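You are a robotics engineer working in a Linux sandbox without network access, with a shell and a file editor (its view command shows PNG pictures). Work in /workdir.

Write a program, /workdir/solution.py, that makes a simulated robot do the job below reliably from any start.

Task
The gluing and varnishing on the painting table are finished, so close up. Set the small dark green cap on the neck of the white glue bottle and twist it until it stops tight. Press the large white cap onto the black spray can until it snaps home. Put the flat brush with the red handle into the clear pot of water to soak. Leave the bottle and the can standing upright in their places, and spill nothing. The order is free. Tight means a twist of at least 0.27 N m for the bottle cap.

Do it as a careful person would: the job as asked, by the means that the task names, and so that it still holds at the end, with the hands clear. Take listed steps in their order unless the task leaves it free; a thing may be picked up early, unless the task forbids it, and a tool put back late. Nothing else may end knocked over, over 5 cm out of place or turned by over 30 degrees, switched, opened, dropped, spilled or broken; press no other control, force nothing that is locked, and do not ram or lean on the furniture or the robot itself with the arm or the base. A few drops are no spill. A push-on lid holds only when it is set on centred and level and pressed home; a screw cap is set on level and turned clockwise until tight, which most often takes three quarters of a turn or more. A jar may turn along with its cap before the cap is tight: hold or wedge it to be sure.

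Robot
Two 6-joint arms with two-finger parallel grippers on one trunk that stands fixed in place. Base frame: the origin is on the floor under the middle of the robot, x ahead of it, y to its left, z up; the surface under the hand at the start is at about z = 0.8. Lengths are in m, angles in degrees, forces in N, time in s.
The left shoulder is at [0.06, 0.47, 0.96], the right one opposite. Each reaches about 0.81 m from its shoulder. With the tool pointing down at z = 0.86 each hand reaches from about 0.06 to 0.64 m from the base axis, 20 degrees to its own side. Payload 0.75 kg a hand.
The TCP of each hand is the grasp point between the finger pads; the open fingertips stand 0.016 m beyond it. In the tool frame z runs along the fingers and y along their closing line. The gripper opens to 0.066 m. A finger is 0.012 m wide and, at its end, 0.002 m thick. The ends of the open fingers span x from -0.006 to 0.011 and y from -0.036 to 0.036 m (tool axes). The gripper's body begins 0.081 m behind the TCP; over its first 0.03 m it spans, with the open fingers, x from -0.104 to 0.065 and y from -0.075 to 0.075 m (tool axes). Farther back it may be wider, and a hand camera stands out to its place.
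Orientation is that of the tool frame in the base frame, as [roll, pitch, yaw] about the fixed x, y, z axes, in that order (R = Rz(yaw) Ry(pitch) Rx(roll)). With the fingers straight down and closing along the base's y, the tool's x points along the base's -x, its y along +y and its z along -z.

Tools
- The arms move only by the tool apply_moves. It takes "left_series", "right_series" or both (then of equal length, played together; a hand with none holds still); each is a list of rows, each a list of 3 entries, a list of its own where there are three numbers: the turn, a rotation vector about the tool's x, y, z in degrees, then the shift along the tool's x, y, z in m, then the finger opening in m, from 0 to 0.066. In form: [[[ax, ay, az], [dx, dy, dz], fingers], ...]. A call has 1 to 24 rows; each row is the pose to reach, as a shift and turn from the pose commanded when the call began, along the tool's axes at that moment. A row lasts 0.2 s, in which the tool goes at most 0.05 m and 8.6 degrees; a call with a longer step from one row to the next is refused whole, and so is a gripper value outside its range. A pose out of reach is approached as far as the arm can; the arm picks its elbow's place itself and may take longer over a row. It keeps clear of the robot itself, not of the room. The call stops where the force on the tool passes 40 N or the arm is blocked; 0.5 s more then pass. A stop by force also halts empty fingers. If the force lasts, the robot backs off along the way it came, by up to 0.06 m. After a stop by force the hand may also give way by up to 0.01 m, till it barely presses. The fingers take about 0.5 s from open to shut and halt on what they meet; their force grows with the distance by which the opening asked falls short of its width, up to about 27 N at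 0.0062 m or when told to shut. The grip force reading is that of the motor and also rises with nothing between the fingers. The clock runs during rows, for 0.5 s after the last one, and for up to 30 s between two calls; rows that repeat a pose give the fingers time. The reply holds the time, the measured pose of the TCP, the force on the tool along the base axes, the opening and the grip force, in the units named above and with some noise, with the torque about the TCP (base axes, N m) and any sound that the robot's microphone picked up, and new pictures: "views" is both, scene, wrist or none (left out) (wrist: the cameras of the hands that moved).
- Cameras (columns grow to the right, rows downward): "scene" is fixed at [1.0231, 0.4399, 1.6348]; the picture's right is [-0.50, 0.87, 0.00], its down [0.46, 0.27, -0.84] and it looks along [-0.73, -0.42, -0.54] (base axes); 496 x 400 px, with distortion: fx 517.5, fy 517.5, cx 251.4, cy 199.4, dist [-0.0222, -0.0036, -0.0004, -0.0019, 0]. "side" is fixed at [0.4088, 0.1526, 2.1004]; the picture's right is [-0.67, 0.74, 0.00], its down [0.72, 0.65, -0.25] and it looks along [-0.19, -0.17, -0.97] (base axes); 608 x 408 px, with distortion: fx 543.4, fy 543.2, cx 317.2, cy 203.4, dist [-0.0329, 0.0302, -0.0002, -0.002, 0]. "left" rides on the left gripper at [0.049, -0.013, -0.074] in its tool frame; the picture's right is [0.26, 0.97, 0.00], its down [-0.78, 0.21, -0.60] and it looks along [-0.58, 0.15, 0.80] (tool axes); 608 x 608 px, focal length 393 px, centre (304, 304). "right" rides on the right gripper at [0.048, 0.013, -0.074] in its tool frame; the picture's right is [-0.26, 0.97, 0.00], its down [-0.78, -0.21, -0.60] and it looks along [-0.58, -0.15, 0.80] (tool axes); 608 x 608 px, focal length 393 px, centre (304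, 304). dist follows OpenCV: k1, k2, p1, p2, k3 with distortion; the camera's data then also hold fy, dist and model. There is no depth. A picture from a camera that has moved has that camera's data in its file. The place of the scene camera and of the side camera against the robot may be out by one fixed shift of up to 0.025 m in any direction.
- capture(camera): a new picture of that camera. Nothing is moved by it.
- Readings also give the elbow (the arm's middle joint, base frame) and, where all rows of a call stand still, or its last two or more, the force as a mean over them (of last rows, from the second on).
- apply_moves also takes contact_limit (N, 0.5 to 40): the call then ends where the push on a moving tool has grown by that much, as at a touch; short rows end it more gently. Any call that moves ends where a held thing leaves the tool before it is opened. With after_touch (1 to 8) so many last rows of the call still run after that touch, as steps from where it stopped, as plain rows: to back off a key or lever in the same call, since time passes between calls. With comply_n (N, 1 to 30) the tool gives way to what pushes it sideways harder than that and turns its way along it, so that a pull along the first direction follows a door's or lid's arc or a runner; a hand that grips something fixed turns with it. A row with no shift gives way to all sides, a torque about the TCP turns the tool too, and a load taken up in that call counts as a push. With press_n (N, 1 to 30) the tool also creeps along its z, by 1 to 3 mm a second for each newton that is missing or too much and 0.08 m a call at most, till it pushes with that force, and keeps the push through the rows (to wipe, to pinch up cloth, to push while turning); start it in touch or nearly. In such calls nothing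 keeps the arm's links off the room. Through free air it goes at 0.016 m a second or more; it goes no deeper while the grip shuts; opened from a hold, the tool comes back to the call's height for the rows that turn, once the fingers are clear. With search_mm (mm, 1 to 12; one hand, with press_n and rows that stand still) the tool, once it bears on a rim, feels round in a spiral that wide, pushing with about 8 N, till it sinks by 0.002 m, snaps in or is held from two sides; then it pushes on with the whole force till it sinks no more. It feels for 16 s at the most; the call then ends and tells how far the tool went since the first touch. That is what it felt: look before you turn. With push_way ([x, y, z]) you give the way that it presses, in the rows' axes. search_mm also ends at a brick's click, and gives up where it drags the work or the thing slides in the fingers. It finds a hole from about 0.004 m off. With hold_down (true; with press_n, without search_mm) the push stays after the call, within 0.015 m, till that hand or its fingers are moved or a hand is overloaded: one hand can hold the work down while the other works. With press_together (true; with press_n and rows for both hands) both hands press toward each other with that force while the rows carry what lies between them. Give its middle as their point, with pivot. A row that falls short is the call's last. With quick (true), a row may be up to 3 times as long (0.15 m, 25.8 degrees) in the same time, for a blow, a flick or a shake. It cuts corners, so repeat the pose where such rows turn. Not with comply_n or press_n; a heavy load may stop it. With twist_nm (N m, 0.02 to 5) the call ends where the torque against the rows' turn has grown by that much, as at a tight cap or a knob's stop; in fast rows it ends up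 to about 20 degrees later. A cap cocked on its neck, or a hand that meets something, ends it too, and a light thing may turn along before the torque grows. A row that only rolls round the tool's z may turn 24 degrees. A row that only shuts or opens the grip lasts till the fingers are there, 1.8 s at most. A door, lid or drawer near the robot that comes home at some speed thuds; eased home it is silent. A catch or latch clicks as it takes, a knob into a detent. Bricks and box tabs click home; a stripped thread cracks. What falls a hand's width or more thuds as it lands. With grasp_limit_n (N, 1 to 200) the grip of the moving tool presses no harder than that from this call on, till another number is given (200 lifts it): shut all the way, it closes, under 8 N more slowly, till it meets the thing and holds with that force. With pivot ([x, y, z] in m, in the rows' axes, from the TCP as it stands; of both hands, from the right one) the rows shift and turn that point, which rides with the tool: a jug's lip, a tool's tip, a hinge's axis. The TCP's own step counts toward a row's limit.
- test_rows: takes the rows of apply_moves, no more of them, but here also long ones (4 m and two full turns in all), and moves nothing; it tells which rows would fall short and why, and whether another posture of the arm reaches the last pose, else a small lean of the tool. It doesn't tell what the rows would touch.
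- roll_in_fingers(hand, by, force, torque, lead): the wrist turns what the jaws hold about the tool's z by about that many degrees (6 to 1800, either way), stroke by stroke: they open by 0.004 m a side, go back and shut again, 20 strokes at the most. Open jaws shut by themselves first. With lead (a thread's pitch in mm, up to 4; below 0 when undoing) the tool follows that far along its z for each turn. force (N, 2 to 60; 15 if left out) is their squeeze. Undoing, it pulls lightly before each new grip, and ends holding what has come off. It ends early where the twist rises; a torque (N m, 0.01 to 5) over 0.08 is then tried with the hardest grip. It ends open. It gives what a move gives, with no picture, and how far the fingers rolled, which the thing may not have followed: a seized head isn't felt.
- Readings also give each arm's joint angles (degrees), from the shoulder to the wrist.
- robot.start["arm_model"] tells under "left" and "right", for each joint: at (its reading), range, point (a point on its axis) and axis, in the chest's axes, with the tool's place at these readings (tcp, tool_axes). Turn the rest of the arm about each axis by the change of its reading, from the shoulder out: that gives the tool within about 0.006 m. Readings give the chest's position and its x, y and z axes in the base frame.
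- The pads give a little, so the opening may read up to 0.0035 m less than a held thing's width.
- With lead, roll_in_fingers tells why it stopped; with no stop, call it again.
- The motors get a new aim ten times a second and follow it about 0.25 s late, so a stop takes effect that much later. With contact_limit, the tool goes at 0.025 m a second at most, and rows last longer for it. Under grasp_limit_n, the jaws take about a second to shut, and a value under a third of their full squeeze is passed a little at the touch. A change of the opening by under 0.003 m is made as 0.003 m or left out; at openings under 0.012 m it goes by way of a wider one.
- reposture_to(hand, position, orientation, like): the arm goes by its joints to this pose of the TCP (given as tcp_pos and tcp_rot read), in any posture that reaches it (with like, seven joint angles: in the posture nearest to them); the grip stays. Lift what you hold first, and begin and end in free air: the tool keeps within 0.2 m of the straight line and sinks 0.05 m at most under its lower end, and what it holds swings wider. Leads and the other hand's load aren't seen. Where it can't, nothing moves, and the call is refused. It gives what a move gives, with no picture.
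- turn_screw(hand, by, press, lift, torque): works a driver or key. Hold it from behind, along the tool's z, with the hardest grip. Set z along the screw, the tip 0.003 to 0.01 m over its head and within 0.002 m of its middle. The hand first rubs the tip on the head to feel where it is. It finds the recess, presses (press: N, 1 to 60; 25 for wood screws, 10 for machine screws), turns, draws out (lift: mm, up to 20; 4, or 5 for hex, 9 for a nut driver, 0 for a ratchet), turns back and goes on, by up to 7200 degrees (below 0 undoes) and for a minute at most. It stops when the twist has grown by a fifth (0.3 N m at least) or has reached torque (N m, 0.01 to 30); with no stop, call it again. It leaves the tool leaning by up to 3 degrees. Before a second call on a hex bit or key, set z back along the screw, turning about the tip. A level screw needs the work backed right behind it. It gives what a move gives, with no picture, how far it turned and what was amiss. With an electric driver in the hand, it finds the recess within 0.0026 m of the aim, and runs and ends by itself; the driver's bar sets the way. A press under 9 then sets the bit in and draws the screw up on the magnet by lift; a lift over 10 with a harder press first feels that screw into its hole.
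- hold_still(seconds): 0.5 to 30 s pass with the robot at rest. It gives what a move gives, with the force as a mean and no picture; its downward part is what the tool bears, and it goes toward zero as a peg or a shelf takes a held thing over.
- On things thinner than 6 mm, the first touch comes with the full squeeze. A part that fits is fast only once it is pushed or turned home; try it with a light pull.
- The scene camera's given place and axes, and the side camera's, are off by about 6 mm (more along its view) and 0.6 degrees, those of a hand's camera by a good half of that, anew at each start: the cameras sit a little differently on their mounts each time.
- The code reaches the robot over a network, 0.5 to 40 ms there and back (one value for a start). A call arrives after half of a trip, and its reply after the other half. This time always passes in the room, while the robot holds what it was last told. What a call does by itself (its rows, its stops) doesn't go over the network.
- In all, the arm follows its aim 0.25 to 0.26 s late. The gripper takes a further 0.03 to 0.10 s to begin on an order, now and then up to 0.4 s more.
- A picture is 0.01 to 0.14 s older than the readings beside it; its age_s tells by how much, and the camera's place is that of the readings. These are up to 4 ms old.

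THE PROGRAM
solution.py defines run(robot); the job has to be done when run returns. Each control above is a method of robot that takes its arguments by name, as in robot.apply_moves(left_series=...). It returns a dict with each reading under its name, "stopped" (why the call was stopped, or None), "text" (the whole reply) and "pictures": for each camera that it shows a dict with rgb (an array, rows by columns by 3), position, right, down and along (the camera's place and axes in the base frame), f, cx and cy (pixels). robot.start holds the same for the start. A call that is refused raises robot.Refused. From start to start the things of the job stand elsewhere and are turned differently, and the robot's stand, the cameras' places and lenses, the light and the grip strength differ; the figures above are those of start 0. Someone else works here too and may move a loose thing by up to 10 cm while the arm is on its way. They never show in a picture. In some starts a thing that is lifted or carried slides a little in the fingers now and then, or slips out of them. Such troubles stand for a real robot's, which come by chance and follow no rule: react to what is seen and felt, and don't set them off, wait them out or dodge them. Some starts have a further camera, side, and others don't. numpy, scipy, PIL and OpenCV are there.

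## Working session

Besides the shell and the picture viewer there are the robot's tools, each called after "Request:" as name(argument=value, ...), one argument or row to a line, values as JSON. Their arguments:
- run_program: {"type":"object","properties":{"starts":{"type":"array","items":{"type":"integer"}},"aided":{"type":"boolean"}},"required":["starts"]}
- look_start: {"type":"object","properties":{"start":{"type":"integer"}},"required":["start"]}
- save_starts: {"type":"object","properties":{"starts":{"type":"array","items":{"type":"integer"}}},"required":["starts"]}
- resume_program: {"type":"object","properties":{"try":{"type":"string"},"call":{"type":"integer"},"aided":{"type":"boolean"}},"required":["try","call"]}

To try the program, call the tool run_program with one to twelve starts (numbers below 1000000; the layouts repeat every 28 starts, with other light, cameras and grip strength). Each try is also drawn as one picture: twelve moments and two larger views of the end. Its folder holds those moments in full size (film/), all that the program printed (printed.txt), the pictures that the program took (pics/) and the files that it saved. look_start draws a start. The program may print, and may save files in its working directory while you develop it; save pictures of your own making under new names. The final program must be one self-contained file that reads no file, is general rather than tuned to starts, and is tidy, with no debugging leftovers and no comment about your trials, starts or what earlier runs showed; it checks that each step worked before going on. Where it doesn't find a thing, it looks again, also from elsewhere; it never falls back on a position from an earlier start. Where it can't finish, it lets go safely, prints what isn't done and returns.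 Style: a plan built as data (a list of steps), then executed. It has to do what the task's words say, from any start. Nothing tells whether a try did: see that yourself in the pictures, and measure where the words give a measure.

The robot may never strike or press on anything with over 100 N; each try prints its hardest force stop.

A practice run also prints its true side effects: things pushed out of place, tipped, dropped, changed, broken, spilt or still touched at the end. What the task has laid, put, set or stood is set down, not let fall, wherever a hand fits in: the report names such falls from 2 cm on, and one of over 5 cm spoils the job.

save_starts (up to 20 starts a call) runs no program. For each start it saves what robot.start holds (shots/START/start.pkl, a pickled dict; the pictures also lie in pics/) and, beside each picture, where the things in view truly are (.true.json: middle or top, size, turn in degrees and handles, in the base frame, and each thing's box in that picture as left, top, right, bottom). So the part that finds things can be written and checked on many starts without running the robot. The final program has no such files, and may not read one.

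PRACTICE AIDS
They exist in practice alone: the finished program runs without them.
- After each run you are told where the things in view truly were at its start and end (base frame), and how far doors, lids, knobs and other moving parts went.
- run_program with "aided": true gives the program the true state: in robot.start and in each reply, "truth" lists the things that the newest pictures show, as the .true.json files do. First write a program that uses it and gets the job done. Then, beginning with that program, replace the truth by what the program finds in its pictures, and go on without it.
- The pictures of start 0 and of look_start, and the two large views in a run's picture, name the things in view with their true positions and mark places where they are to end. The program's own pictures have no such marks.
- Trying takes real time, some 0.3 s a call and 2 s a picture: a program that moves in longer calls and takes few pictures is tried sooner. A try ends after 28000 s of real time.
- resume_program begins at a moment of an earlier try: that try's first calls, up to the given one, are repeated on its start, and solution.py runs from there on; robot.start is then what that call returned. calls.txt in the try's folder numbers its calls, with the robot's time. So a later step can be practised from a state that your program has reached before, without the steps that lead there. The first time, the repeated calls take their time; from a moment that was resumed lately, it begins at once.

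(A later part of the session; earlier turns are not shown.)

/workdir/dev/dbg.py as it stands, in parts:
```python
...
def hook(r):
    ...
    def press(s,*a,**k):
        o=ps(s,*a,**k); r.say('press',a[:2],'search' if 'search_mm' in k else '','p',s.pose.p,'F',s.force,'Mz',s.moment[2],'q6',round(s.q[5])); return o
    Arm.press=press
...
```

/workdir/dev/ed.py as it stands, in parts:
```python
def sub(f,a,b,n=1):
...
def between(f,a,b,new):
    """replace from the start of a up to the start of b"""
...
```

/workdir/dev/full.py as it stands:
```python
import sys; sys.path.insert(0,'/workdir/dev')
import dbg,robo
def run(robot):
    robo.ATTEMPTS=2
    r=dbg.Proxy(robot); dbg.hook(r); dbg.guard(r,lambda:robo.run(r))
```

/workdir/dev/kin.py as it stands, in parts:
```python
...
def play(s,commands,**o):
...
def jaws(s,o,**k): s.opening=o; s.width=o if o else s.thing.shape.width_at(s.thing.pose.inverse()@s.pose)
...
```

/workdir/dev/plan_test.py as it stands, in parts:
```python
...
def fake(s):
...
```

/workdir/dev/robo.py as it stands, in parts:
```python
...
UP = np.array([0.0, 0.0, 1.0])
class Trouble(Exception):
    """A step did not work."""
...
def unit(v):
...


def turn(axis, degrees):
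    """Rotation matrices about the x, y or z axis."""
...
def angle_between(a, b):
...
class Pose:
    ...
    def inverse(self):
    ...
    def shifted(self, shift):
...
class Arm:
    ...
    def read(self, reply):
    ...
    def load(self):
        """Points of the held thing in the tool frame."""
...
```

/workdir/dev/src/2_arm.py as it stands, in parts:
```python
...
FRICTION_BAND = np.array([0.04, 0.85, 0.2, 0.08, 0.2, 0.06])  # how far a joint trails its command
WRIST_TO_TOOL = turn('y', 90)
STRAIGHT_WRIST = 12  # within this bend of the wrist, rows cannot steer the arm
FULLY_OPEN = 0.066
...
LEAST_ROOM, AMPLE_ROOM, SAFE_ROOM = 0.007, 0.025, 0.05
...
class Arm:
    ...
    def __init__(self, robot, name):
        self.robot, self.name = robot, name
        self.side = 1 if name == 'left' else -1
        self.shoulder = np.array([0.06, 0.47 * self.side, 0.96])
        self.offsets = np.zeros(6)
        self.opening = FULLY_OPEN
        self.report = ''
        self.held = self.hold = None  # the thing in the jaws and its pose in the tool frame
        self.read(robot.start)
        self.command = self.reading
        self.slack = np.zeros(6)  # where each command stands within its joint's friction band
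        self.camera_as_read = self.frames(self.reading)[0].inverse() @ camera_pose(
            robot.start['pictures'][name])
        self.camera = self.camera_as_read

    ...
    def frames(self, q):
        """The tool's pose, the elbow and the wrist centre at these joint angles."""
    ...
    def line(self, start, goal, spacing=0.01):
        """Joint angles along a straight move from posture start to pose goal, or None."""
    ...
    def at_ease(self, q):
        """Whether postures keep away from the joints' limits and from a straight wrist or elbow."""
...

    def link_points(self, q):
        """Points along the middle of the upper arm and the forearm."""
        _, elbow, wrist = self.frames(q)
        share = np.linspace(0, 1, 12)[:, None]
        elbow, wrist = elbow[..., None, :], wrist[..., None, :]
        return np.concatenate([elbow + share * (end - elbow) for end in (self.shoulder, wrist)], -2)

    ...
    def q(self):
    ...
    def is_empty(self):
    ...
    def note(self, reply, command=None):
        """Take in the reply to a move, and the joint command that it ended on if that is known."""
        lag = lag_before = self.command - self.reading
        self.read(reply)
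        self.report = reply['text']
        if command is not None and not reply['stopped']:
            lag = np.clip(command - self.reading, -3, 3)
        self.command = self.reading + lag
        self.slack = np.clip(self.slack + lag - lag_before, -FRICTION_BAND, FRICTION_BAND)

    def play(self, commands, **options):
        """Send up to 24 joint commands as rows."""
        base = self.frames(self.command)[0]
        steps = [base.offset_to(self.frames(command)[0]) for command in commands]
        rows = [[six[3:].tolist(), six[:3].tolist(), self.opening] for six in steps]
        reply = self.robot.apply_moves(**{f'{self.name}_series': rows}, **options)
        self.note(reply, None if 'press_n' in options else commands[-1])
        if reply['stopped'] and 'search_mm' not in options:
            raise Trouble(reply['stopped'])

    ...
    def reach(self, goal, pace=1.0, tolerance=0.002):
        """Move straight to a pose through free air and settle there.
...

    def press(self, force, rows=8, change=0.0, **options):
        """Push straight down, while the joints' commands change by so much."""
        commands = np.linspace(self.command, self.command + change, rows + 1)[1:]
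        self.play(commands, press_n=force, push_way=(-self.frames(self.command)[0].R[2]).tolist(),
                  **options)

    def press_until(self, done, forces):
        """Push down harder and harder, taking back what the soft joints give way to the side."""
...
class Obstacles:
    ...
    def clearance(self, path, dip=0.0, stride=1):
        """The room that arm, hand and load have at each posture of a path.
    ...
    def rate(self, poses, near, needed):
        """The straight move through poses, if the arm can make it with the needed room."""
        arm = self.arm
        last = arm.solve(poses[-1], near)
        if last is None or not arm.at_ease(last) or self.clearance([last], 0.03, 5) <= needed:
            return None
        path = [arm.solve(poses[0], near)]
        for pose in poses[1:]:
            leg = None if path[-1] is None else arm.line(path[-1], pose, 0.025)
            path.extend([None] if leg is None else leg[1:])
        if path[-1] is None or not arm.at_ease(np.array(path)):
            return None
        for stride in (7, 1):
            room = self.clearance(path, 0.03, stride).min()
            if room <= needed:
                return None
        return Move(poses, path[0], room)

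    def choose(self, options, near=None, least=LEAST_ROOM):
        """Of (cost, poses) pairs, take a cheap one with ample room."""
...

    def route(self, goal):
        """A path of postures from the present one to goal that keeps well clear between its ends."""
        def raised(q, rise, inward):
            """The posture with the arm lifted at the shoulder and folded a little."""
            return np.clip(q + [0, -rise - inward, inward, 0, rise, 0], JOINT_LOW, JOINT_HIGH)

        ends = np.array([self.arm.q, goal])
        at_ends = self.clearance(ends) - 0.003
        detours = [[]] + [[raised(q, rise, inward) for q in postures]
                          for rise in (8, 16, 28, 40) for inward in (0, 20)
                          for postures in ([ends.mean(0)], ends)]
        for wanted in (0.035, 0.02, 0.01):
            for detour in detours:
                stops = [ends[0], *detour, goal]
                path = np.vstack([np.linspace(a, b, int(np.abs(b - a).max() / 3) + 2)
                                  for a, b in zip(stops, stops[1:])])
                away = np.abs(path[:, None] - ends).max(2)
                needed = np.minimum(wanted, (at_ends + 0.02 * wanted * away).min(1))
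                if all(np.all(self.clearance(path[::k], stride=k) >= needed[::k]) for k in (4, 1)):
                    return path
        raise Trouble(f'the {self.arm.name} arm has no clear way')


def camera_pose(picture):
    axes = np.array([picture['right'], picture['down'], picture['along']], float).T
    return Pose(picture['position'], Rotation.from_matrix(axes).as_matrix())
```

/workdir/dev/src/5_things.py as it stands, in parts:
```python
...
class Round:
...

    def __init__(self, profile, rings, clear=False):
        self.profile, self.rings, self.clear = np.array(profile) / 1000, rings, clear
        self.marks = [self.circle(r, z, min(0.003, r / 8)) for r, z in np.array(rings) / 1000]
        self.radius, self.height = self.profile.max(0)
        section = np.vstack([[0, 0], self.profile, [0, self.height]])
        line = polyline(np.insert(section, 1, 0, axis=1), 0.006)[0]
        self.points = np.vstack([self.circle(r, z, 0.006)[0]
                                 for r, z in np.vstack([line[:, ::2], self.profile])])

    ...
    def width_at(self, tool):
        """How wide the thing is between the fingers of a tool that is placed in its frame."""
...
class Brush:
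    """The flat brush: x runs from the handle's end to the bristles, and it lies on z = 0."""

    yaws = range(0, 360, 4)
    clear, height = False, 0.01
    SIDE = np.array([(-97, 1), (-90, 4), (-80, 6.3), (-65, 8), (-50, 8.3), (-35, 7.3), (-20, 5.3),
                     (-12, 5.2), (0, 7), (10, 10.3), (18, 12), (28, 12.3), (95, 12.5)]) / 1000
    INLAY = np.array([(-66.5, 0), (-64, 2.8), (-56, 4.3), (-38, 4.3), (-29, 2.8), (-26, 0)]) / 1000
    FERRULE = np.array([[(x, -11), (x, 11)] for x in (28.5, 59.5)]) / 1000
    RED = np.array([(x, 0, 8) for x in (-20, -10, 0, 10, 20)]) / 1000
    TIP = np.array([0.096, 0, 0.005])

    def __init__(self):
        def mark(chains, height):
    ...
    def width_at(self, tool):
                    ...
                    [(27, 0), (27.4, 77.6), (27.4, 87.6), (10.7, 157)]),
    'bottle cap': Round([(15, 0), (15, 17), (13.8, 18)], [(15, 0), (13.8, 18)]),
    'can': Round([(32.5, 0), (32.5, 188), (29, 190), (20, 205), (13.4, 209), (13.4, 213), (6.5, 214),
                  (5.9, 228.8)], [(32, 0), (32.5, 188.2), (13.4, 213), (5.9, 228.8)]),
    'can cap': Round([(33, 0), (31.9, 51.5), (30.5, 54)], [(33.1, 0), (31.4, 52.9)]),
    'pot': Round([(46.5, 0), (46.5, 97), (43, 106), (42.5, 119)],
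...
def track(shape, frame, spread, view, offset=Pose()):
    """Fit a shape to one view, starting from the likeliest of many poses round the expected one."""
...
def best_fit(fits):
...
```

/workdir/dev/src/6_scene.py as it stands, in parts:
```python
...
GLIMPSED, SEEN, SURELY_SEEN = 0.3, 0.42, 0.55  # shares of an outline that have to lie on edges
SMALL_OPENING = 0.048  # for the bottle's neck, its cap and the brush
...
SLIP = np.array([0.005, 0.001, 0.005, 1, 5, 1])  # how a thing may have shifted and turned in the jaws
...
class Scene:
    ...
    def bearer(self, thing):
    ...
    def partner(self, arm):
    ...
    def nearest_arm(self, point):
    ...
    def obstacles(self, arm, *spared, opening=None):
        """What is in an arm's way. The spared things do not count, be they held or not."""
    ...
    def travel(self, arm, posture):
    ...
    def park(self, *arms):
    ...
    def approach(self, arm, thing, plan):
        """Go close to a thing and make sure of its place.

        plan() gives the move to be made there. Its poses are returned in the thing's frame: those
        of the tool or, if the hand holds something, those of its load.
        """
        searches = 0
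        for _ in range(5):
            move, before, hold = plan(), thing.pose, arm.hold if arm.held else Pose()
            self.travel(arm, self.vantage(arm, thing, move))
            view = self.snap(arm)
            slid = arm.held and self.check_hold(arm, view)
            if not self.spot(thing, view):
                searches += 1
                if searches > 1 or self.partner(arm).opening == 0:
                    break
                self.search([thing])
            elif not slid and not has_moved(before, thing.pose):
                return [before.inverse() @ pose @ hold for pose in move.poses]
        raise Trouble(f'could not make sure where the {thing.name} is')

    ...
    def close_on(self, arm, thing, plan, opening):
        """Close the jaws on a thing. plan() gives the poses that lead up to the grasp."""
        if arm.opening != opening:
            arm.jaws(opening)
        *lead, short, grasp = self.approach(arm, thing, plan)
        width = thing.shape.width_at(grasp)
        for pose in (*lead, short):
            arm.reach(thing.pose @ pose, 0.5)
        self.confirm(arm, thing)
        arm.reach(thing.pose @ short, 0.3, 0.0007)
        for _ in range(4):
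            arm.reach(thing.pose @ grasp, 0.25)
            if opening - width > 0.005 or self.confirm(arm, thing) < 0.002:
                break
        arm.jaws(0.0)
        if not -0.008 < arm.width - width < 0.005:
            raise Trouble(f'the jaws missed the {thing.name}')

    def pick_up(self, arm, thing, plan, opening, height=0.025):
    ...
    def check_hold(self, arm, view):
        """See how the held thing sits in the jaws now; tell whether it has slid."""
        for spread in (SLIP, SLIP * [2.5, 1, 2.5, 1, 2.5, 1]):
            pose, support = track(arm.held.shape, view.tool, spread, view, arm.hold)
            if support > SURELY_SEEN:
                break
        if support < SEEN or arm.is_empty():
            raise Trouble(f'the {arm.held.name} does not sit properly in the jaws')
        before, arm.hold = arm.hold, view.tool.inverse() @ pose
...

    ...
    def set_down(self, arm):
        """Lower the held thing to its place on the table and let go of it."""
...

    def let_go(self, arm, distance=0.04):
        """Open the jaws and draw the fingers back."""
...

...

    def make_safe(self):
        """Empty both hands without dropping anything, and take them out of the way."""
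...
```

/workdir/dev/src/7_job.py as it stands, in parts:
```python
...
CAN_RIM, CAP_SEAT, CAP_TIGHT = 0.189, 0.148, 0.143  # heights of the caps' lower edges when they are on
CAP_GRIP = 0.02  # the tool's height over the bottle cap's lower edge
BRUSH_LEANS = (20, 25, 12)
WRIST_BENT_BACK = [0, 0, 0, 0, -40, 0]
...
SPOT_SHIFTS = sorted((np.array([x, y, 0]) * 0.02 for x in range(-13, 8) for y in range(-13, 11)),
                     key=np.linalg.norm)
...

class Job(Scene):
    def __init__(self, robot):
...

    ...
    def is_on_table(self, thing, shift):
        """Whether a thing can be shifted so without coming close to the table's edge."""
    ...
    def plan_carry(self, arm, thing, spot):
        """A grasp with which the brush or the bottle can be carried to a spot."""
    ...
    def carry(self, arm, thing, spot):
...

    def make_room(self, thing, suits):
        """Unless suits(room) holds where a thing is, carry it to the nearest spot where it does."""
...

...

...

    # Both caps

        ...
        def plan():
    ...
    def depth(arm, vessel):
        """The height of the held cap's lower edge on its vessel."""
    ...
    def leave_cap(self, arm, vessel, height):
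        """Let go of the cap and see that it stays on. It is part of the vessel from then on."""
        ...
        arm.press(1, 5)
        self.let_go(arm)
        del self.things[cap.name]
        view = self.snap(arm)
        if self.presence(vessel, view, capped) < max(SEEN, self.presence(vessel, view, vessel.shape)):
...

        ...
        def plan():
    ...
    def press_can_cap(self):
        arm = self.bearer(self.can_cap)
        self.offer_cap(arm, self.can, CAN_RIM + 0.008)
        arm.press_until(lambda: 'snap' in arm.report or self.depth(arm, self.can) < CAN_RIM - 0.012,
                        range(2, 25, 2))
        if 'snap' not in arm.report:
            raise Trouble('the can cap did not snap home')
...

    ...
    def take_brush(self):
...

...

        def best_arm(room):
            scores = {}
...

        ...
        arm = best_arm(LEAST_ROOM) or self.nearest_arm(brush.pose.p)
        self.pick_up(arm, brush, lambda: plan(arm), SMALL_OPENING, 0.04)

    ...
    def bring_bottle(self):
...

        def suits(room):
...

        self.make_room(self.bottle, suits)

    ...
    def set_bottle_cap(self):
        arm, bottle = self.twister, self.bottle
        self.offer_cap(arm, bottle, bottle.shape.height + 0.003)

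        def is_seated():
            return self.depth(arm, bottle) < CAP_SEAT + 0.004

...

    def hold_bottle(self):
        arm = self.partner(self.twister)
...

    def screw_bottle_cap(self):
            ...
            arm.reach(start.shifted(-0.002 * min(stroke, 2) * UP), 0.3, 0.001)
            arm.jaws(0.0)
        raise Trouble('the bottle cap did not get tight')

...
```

```bash
cd /workdir/dev; cat ed.py; cp -r src src_old3; cat > p1.py <<'E'
from ed import *
A='2_arm.py'; T='5_things.py'; S='6_scene.py'; Jb='7_job.py'
sub(A,"WRIST_TO_TOOL = turn","JOINT_LEVERS = np.radians([0.6, 0.6, 0.5, 0.2, 0.25, 0.12])  # the hand's travel for each degree\nWRIST_TO_TOOL = turn")
sub(A,"        self.report = ''\n","        self.reports = ''  # the words of its replies\n")
sub(A,"        self.report = reply['text']\n","        self.reports += reply['text']\n")
sub(A,'''        for stride in (7, 1):
            room = self.clearance(path, 0.03, stride).min()
''','''        reserve = 0.0007 * (min(q[2] for q in path) - 20)  # a stretched arm is clumsy
        for stride in (7, 1):
            room = min(reserve, self.clearance(path, 0.03, stride).min())
''')
between(A,"    def route(self, goal):","def camera_pose(",'''    def route(self, goal):
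        """A path of postures from the present one to goal that keeps well clear between its ends."""
        def span(change):
            return np.linalg.norm(change * JOINT_LEVERS, axis=-1)

        def leg(a, b):
            return np.linspace(a, b, int(span(b - a) / 0.015) + 2)

        def is_free(a, b):
            path = leg(a, b)
            away = span(path[:, None] - ends)
            needed = np.minimum(wanted, (at_ends + 3 * wanted * away).min(1))
            return all(np.all(self.clearance(path[::k], stride=k) >= needed[::k]) for k in (5, 1))

        ends, dice = np.array([self.arm.q, goal]), np.random.default_rng(0)
        at_ends = self.clearance(ends) - 0.003
        for wanted in (0.035, 0.02, 0.01):
            stops = connect(*ends, is_free, span, lambda q: self.arm.stray(q, dice))
            if stops:
                return np.vstack([leg(a, b) for a, b in zip(stops, stops[1:])])
        raise Trouble(f'the {self.arm.name} arm has no clear way')


def connect(start, goal, is_free, span, stray):
    """Stops that link start to goal by free legs, or None. Chains grow from both ends until two meet."""
    if is_free(start, goal):
        return [start, goal]
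    trees = [[start]], [[goal]]
    for k in range(300):
        ours, theirs = trees[k % 2], trees[1 - k % 2]
        chain = ours[k // 2 % len(ours)]
        stop = stray(chain[-1])
        if is_free(chain[-1], stop):
            ours.append(chain + [stop])
            other = min(theirs, key=lambda other: span(other[-1] - stop))
            if is_free(stop, other[-1]):
                stops = (ours[-1] + other[::-1])[::-1 if k % 2 else 1]
                for i in reversed(range(1, len(stops) - 1)):
                    if is_free(stops[i - 1], stops[i + 1]):
                        del stops[i]
                return stops
    return None


''')
sub(A,'''    def link_points(self, q):''','''    def stray(self, q, dice):
        """An easy posture at random near q, most often with the hand higher up."""
        while True:
            other = q + dice.normal([0, -12, 4, 0, 8, 0], [8, 9, 10, 15, 15, 25]) * dice.uniform(0.3, 2)
            if self.at_ease(other) and -20 < other[0] < 88:
                return other

    def link_points(self, q):''')
sub(T,'''    def __init__(self, profile, rings, clear=False):
        self.profile, self.rings, self.clear = np.array(profile) / 1000, rings, clear
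''','''    def __init__(self, profile, rings, clear=False, false_tilt=0):
        self.profile, self.rings, self.clear = np.array(profile) / 1000, rings, clear
        self.false_tilt = false_tilt  # the tilt that highlights on a rounded edge can feign
''')
sub(T,"    clear, height = False, 0.01\n","    clear, height, false_tilt = False, 0.01, 0\n")
sub(T,"[(15, 0), (13.8, 18)]),","[(15, 0), (13.8, 18)], false_tilt=7.5),")
sub(T,"[(33.1, 0), (31.4, 52.9)]),","[(33.1, 0), (31.4, 52.9)], false_tilt=6),")
between(S,"        for _ in range(4):\n            arm.reach(thing.pose @ grasp","        arm.jaws(0.0)","        arm.reach(thing.pose @ grasp, 0.25)\n")
sub(S,"        width = thing.shape.width_at(grasp)\n","")
sub(S,"arm.width - width < 0.005","arm.width - thing.shape.width_at(grasp) < 0.005")
between(S,"        for spread in (SLIP, SLIP *","        if support < SEEN or arm.is_empty():",'''        shape = arm.held.shape
        (pose, support), tilted = (
            best_fit(track(shape, view.tool, SLIP * [k, 1, k, 1, k * give, 1], view, arm.hold)
                     for k in (1, 2.5)) for give in (0.02, 1))
        if tilted[1] > support and angle_between(tilted[0].axis, pose.axis) > shape.false_tilt:
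            pose, support = tilted
''')
sub(S,'''        searches = 0
        for _ in range(5):
''','''        searches, partner = 0, self.partner(arm)
        for _ in range(5):
''')
sub(S,"if searches > 1 or self.partner(arm).opening == 0:","if searches > 1 or partner.opening == 0:")
sub(S,'''        self.let_go(arm)
        thing.pose = place
''','''        self.let_go(arm, way=UP)
        thing.pose = place
''')
between(S,"    def let_go(self","    def make_safe(",'''    def let_go(self, arm, distance=0.04, way=None):
        """Open the jaws and draw the fingers back, along their length unless a way is given."""
        start = arm.pose
        if arm.held:
            arm.held.pose = start @ arm.hold
        arm.held = None
        arm.jaws(SMALL_OPENING if arm.width < 0.035 else FULLY_OPEN)
        way = -start.axis if way is None else way
        for inward in (0, 0.4, 1):
            goal = start.shifted(distance * (way + inward * unit(arm.shoulder - start.p)))
            if arm.line(arm.q, goal) is not None:
                return arm.reach(goal, 0.3, 0.005)

    def put_back(self, arm):
        """Take the held thing out of where it is and set it down where it came from."""
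        goal = arm.held.pose @ arm.hold.inverse()
        if np.linalg.norm((goal.p - arm.pose.p)[:2]) > 0.02:
            with suppress(Trouble):
                for _ in range(7):
                    if self.obstacles(arm).clearance([arm.q], 0.03) < 0.015:
                        arm.reach(arm.pose.shifted(0.02 * UP), 0.4)
            move = self.obstacles(arm).choose([(0, [goal.shifted(0.04 * UP), goal])], least=0)
            self.travel(arm, move.posture)
        self.set_down(arm)

''')
between(Jb,"    def make_room(self","    # Both caps",'''    def make_room(self, thing, suits, arms):
        """Unless suits(room) holds where a thing is, carry it to the nearest spot where it does."""
        here = thing.pose

        def suits_at(shift, room):
            thing.pose = here.shifted(shift)
            suitable, thing.pose = suits(room), here
            return suitable

        if suits(0.012):
            return
        for room, farthest in ((0.018, 0.15), (0.014, 0.3), (LEAST_ROOM, 0.3)):
            for shift in SPOT_SHIFTS:
                if (np.linalg.norm(shift) <= farthest and self.is_on_table(thing, shift)
                        and suits_at(shift, room)):
                    if not shift.any():
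                        return
                    carrier = best_arm(arms, lambda arm: self.plan_carry(arm, thing, here.p + shift))
                    if carrier:
                        return self.carry(carrier, thing, here.p + shift)
        raise Trouble(f'there is no spot with room to work on the {thing.name}')

''')
sub(Jb,'''class Job(Scene):''','''def best_arm(arms, plan):
    """The arm for which plan(arm) finds the best move, or None."""
    scores = {}
    for arm in arms:
        with suppress(Trouble):
            scores[arm] = plan(arm).score
    return max(scores, key=scores.get, default=None)


class Job(Scene):''')
between(Jb,"        def best_arm(room):","        self.pick_up(arm, brush, lambda: plan(arm)",'''        self.make_room(brush, lambda room: best_arm(self.arms, lambda arm: plan(arm, room)), self.arms)
        arm = best_arm(self.arms, plan) or self.nearest_arm(brush.pose.p)
        self.park(self.partner(arm))
''')
sub(Jb,"self.make_room(self.bottle, suits)","self.make_room(self.bottle, suits, [arm])")
sub(Jb,'''        self.let_go(arm)
        del self.things[cap.name]''','''        self.let_go(arm, 0.05, UP)
        del self.things[cap.name]''')
sub(Jb,'''        arm = self.bearer(self.can_cap)
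        self.offer_cap''','''        arm = self.bearer(self.can_cap)
        arm.reports = ''
        self.offer_cap''')
sub(Jb,"lambda: 'snap' in arm.report or","lambda: 'snap' in arm.reports or")
sub(Jb,"not in arm.report:","not in arm.reports:")
between(Jb,"        def is_seated():","    def hold_bottle(",'''        centred = arm.pose
        for shift in NECK_SHIFTS:
            arm.reach(centred.shifted(shift), 0.3, 0.0007)
            if arm.press_until(lambda: self.depth(arm, bottle) < CAP_SEAT + 0.004, (2, 3, 4)):
                return self.leave_cap(arm, bottle, CAP_SEAT)
            arm.reach(centred.shifted(shift + 0.003 * UP), 0.3)
        raise Trouble('the bottle cap did not slip over the neck')

''')
sub(Jb,"height + 0.003)\n\n        centred","height + 0.003)\n        centred")
sub(Jb,"BRUSH_LEANS =","NECK_SHIFTS = [0 * UP, *turn('z', [0, 120, 240, 60, 180, 300]) @ [0.002, 0, 0]]  # where the neck may be\nBRUSH_LEANS =")
sub(A,"if reply['stopped'] and 'search_mm' not in options:","if reply['stopped']:")
sub(A,'''change=0.0, **options):''','''change=0.0):''')
sub(A,'''        self.play(commands, press_n=force, push_way=(-self.frames(self.command)[0].R[2]).tolist(),
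                  **options)''','''        self.play(commands, press_n=force, push_way=(-self.frames(self.command)[0].R[2]).tolist())''')
E
python p1.py && python build.py && cat kin.py
```

```text
def sub(f,a,b,n=1):
    s=open('/workdir/dev/src/'+f).read(); assert s.count(a)>=1,(f,a); s=s.replace(a,b) if n==0 else s.replace(a,b,n); open('/workdir/dev/src/'+f,'w').write(s)
def between(f,a,b,new):
    """replace from the start of a up to the start of b"""
    s=open('/workdir/dev/src/'+f).read(); i=s.index(a); j=s.index(b,i+1) if b else len(s); open('/workdir/dev/src/'+f,'w').write(s[:i]+new+s[j:])
"""kinematic dry run of the whole job with perfect motion and sight"""
from dbg import *
from plan_test import fake
import sys,robo
np.set_printoptions(precision=3,suppress=True,linewidth=220)
def play(s,commands,**o):
    s.reading=np.array(commands[-1]); s.command=s.reading.copy(); s.trace+=list(commands); return None
def follow(s,path,pace=1,**o): return play(s,list(path))
def jaws(s,o,**k): s.opening=o; s.width=o if o else s.thing.shape.width_at(s.thing.pose.inverse()@s.pose)
Arm.play=play; Arm.reposture=lambda s,q:(play(s,[q]),Arm.notes.append('X'+s.name[0])); Arm.follow=follow; Arm.jaws=jaws; Arm.trace=[]
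def press(s,f,*a,**k):
    s.report='snap'
    s.moment=np.array([0,0,.6])
    if f==2 and s.held: s.slide(s.pose.shifted(-UP*(.008 if s.held.name=='can cap' else .012)))
Arm.press=press
Scene.snap=lambda s,a:None; Scene.spot=lambda s,t,v,*a,**k:True; Scene.unhidden=lambda s,v,t:type('V',(),{'trace':lambda *a:[[]]})(); Brush.has_colour=lambda *a:True; Scene.check_hold=lambda s,a,v:None; Scene.presence=lambda s,t,v,sh:.9 if sh is not t.shape else .8; robo.track=lambda sh,fr,sp,v,off:(fr@off,.9)
co=Scene.close_on
def close_on(s,arm,thing,plan,opening):
    arm.thing=thing; co(s,arm,thing,plan,opening); s.notes.append('%s:%s t%d w%.0f r%.0f'%(thing.name,arm.name[0],angle_between(arm.pose.axis,-UP),arm.width*1e3,s.obstacles(arm,thing,opening=opening).clearance([arm.q],.03)[0]*1e3))
Scene.close_on=close_on
vt=Scene.vantage
def vantage(s,arm,thing,move):
    q=vt(s,arm,thing,move); P=arm.frames(q)[0]
    mask=View(arm,s.robot.start['pictures'][arm.name]); mask.cover_fingers(arm.width); mask.cover(arm.load,mask.tool)
    top=thing.pose(np.vstack([p for p,_ in thing.shape.marks if p[0,2]>thing.shape.height-.045]))
    sh=mask.look_up(mask.free,mask.project(P.inverse()(top),mask.tool)).mean(); d=np.linalg.norm(P.p-move.poses[0].p); an=angle_between(P.axis,move.poses[0].axis)
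    if sh<.9 or d>.13 or an>30: s.notes.append('V(%s %.2f %.2f %d)'%(thing.name,sh,d,an))
    return q
Scene.vantage=vantage
STEPS=['take_can_cap','press_can_cap','park','take_brush','dip_brush','park','bring_bottle','take_bottle_cap','set_bottle_cap','hold_bottle','screw_bottle_cap','release_bottle','return_bottle','park']
def dry(s,jit=0,verbose=False):
    J=fake(s) or (s+28<40 and fake(s+28))
    if not J: return
    J.table_edge=J.bottle_cap.pose.p[0]-.096; J.notes=Arm.notes=[]; p=J.bottle.pose.p.copy(); out=[]; pb=J.brush.pose.p.copy()
    for a in J.arms: a.command=a.reading.copy()
    t0=time.time()
    for st in STEPS:
        t=time.time()
        try: getattr(J,st)()
        except Trouble as e:
            out.append('!! %s: %s'%(st,e)); break
        if time.time()-t>4: out.append('%s %.0fs'%(st,time.time()-t))
        if st=='take_brush': out.append('brush %s dip %.0f'%((J.brush.pose.p-pb)[:2],1e3*J.plan_dip(J.bearer(J.brush),J.bearer(J.brush).hold).room))
        if st=='bring_bottle': out.append('shift %s'%(J.bottle.pose.p-p)[:2])
    print(s,'%.0fs'%(time.time()-t0),*out,*(J.notes if verbose else []),sep=' | ',flush=True)
if __name__=='__main__':
    for s in map(int,sys.argv[1:]): dry(s,verbose=True)
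```

```bash
cd /workdir/dev; export OMP_NUM_THREADS=1; sed -i "s/s.report='snap'/s.reports='snap'/" kin.py; python - <<'E'
s=open('kin.py').read()
s=s.replace("    J=fake(s) or (s+28<40 and fake(s+28))\n","""    J=fake(s) or (s+28<40 and fake(s+28))
    if s==14:
        J=fake(0); K=pickle.load(open('/workdir/runs/029_start42/ck_033.pkl','rb'))[0]
        for n,t in J.things.items(): t.pose=K.things[n].pose.shifted([.006,.001,0])
""")
open('kin.py','w').write(s)
E
(timeout 560 python kin.py 14 0 1 2 3 4 5 6 7 8 9 10 11 12 > k1.txt 2>&1 &) ; timeout 560 python kin.py 13 15 16 17 18 19 20 21 22 23 24 25 26 27 > k2.txt 2>&1; sleep 5; cat k1.txt k2.txt | cut -c1-250
```

```text
14 | 8s | brush [-0.02  0.  ] dip 23 | shift [-0.02  0.06] | can cap:r t15 w65 r26 | brush:l t39 w25 r18 | brush:r t0 w17 r20 | V(pot 1.00 0.10 50) | bottle:l t11 w24 r50 | bottle cap:l t0 w30 r28 | Xr | bottle:r t82 w54 r22 | bottle:l t0 w30 r19 | X
0 | 4s | brush [0. 0.] dip 25 | shift [0. 0.] | can cap:r t14 w65 r24 | brush:l t9 w16 r30 | V(pot 1.00 0.17 40) | bottle cap:l t0 w30 r12 | Xr | bottle:r t82 w54 r27 | bottle:l t0 w30 r26 | Xr
1 | 12s | brush [0. 0.] dip 22 | bring_bottle 7s | shift [-0.02 -0.04] | can cap:r t9 w65 r25 | brush:r t20 w17 r22 | bottle:l t0 w24 r50 | bottle cap:l t0 w30 r14 | Xr | bottle:r t82 w54 r17 | bottle:l t0 w30 r19 | Xr | bottle:l t0 w30 r50
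2 | 17s | brush [0. 0.] dip 22 | bring_bottle 12s | shift [-0.06 -0.14] | can cap:r t9 w65 r29 | brush:r t19 w17 r29 | V(pot 1.00 0.13 24) | bottle:l t0 w24 r50 | bottle cap:l t0 w30 r18 | Xr | bottle:r t82 w54 r22 | bottle:l t0 w30 r18 | Xr | bottle
3 | 7s | brush [0. 0.] dip 31 | shift [0.04 0.02] | can cap:r t9 w65 r37 | brush:r t19 w16 r26 | bottle:l t0 w24 r50 | bottle cap:l t0 w30 r27 | Xr | bottle:r t82 w54 r27 | bottle:l t0 w30 r19 | Xr | bottle:l t0 w30 r50
4 | 3s | brush [0. 0.] dip 23 | shift [0. 0.] | can cap:r t9 w65 r29 | brush:r t9 w17 r30 | V(pot 1.00 0.12 50) | bottle cap:l t0 w30 r20 | Xr | bottle:r t82 w54 r27 | bottle:l t0 w30 r21 | Xr
5 | 10s | brush [0.04 0.04] dip 30 | shift [-0.02 -0.14] | can cap:r t15 w65 r25 | brush:l t0 w25 r30 | brush:l t9 w16 r25 | V(pot 1.00 0.16 40) | bottle:l t0 w24 r50 | bottle cap:l t0 w30 r21 | Xr | bottle:r t82 w54 r22 | bottle:l t0 w30 r20 | Xr | 
6 | 7s | brush [0. 0.] dip 25 | shift [-0.02 -0.06] | can cap:r t0 w65 r34 | brush:l t20 w16 r29 | V(pot 1.00 0.20 0) | bottle:l t0 w24 r50 | bottle cap:l t0 w30 r23 | Xr | bottle:r t82 w54 r27 | bottle:l t0 w30 r18 | Xr | bottle:l t0 w30 r50
7 | 4s | brush [0. 0.] dip 27 | shift [0.02 0.  ] | can cap:r t14 w65 r28 | brush:r t19 w16 r29 | bottle:l t11 w24 r50 | bottle cap:l t0 w30 r25 | Xr | bottle:r t82 w54 r27 | bottle:l t0 w30 r19 | Xr | bottle:l t11 w30 r50
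8 | 5s | brush [0. 0.] dip 19 | shift [0. 0.] | can cap:r t19 w65 r50 | V(can 0.98 0.13 0) | brush:r t0 w17 r15 | V(pot 1.00 0.14 49) | bottle cap:l t0 w30 r14 | Xr | bottle:r t82 w54 r25 | bottle:l t0 w30 r19 | Xr
9 | 6s | brush [0. 0.] dip 35 | shift [-0.08 -0.02] | can cap:r t20 w65 r30 | brush:r t9 w16 r26 | V(pot 1.00 0.15 24) | bottle:l t24 w24 r50 | bottle cap:l t0 w30 r21 | Xr | bottle:r t81 w54 r27 | bottle:l t0 w30 r19 | Xr | bottle:l t24 w30 r50
10 | 11s | brush [0. 0.] dip 23 | bring_bottle 8s | shift [-0.16 -0.04] | can cap:r t40 w65 r31 | V(can 0.96 0.16 0) | brush:r t9 w17 r30 | V(pot 1.00 0.18 24) | bottle:l t0 w24 r33 | bottle cap:l t0 w30 r8 | Xr | bottle:r t82 w54 r12 | bottle:l t0 w
11 | 14s | brush [0. 0.] dip 30 | bring_bottle 10s | shift [-0.1 -0.1] | can cap:r t0 w65 r24 | brush:r t19 w16 r29 | bottle:l t0 w24 r50 | bottle cap:l t0 w30 r17 | Xr | bottle:r t82 w54 r19 | bottle:l t0 w30 r33 | Xr | bottle:l t0 w30 r50
12 | 14s | brush [0. 0.] dip 22 | bring_bottle 6s | shift [-0.06 -0.06] | can cap:r t0 w65 r22 | brush:r t9 w17 r30 | V(pot 1.00 0.15 25) | bottle:l t0 w24 r50 | bottle cap:l t0 w30 r20 | Xr | bottle:r t82 w54 r27 | bottle:l t0 w30 r25 | Xr | bottle:
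13 | 17s | brush [0. 0.] dip 20 | bring_bottle 13s | shift [-0.1 -0.1] | can cap:r t9 w65 r29 | brush:r t19 w16 r29 | V(pot 1.00 0.20 0) | bottle:l t11 w24 r50 | bottle cap:l t0 w30 r19 | Xr | bottle:r t82 w54 r26 | bottle:l t0 w30 r27 | Xr | bottle:
15 | 8s | brush [0. 0.] dip 37 | shift [-0.04 -0.06] | can cap:r t29 w65 r27 | brush:r t19 w16 r17 | V(pot 1.00 0.15 25) | bottle:l t0 w24 r50 | bottle cap:l t0 w30 r20 | Xr | bottle:r t82 w54 r27 | bottle:l t0 w30 r19 | Xr | bottle:l t0 w30 r50
16 | 5s | brush [0. 0.] dip 33 | shift [0. 0.] | can cap:r t0 w65 r26 | brush:l t9 w16 r24 | V(pot 1.00 0.15 24) | bottle cap:l t0 w30 r24 | Xr | bottle:r t82 w54 r23 | bottle:l t0 w30 r18 | Xr
17 | 8s | brush [0. 0.] dip 32 | shift [-0.02 -0.02] | can cap:r t9 w65 r47 | brush:l t19 w16 r29 | V(pot 1.00 0.20 0) | bottle:l t0 w24 r50 | bottle cap:l t0 w30 r15 | Xr | bottle:r t82 w54 r16 | bottle:l t0 w30 r18 | Xr | bottle:l t0 w30 r50
18 | 13s | brush [ 0.   -0.04] dip 25 | bring_bottle 9s | shift [-0.14  0.  ] | can cap:r t20 w65 r25 | brush:l t19 w25 r29 | brush:r t29 w16 r28 | V(pot 1.00 0.14 24) | bottle:l t0 w24 r50 | bottle cap:l t0 w30 r17 | Xr | bottle:r t82 w54 r27 | bott
19 | 11s | brush [0. 0.] dip 23 | bring_bottle 6s | shift [-0.14  0.02] | can cap:r t30 w65 r19 | brush:r t9 w17 r30 | V(pot 1.00 0.12 49) | bottle:l t36 w24 r50 | bottle cap:l t0 w30 r22 | Xr | bottle:r t82 w54 r27 | bottle:l t0 w30 r31 | Xr | bottl
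20 | 8s | brush [0. 0.] dip 22 | shift [-0.06 -0.1 ] | can cap:r t9 w65 r35 | brush:r t20 w17 r29 | V(pot 1.00 0.18 0) | bottle:l t0 w24 r50 | bottle cap:l t0 w30 r23 | Xr | bottle:r t82 w54 r22 | bottle:l t0 w30 r19 | Xr | bottle:l t0 w30 r50
21 | 9s | brush [0. 0.] dip 23 | bring_bottle 6s | shift [-0.12 -0.12] | can cap:r t20 w65 r50 | brush:l t20 w17 r25 | V(pot 1.00 0.16 24) | bottle:l t0 w24 r50 | bottle cap:l t0 w30 r21 | Xr | bottle:r t82 w54 r27 | bottle:l t0 w30 r32 | Xr | bottle
22 | 19s | brush [0.   0.12] dip 23 | bring_bottle 12s | shift [-0.1 -0.1] | can cap:r t14 w65 r14 | brush:l t0 w25 r29 | brush:l t10 w17 r22 | V(pot 1.00 0.17 25) | bottle:l t0 w24 r50 | bottle cap:l t0 w30 r9 | Xr | bottle:r t82 w54 r9 | bottle:l t
23 | 6s | brush [ 0.   -0.04] dip 26 | shift [0. 0.] | can cap:r t9 w65 r27 | brush:r t19 w23 r29 | brush:r t29 w16 r20 | V(pot 1.00 0.16 0) | bottle cap:l t0 w30 r26 | Xr | bottle:r t82 w54 r27 | bottle:l t0 w30 r19 | Xr
24 | 5s | brush [0. 0.] dip 23 | shift [-0.14 -0.08] | Xr | can cap:r t49 w65 r40 | V(can 1.00 0.15 25) | Xr | brush:l t0 w17 r30 | V(pot 1.00 0.16 24) | bottle:l t0 w24 r50 | bottle cap:l t0 w30 r15 | Xr | bottle:r t82 w54 r27 | bottle:l t0 w30 r21 
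25 | 6s | brush [0. 0.] dip 22 | shift [ 0.   -0.08] | can cap:r t15 w65 r27 | brush:l t20 w17 r29 | V(pot 1.00 0.13 25) | bottle:l t0 w24 r50 | bottle cap:l t0 w30 r20 | Xr | bottle:r t82 w54 r19 | bottle:l t0 w30 r19 | Xr | bottle:l t0 w30 r50
26 | 13s | brush [0. 0.] dip 23 | bring_bottle 9s | shift [-0.06 -0.16] | can cap:r t29 w65 r27 | V(can 1.00 0.15 0) | brush:l t0 w17 r20 | V(pot 1.00 0.16 25) | bottle:l t0 w24 r50 | bottle cap:l t0 w30 r25 | Xr | bottle:r t82 w54 r15 | bottle:l t0 
27 | 14s | brush [0. 0.] dip 36 | bring_bottle 8s | shift [-0.02 -0.1 ] | can cap:r t15 w65 r27 | brush:r t19 w16 r29 | bottle:l t0 w24 r50 | bottle cap:l t0 w30 r27 | Xr | bottle:r t82 w54 r19 | bottle:l t0 w30 r18 | Xr | bottle:l t0 w30 r50
```

```bash
cd /workdir/dev; sed -i 's/robo.ATTEMPTS=2/robo.ATTEMPTS=3/' full.py; sed -i "s/'search' if 'search_mm' in k else '',//" dbg.py; cp full.py ../solution.py
```

```text
(no output)
```

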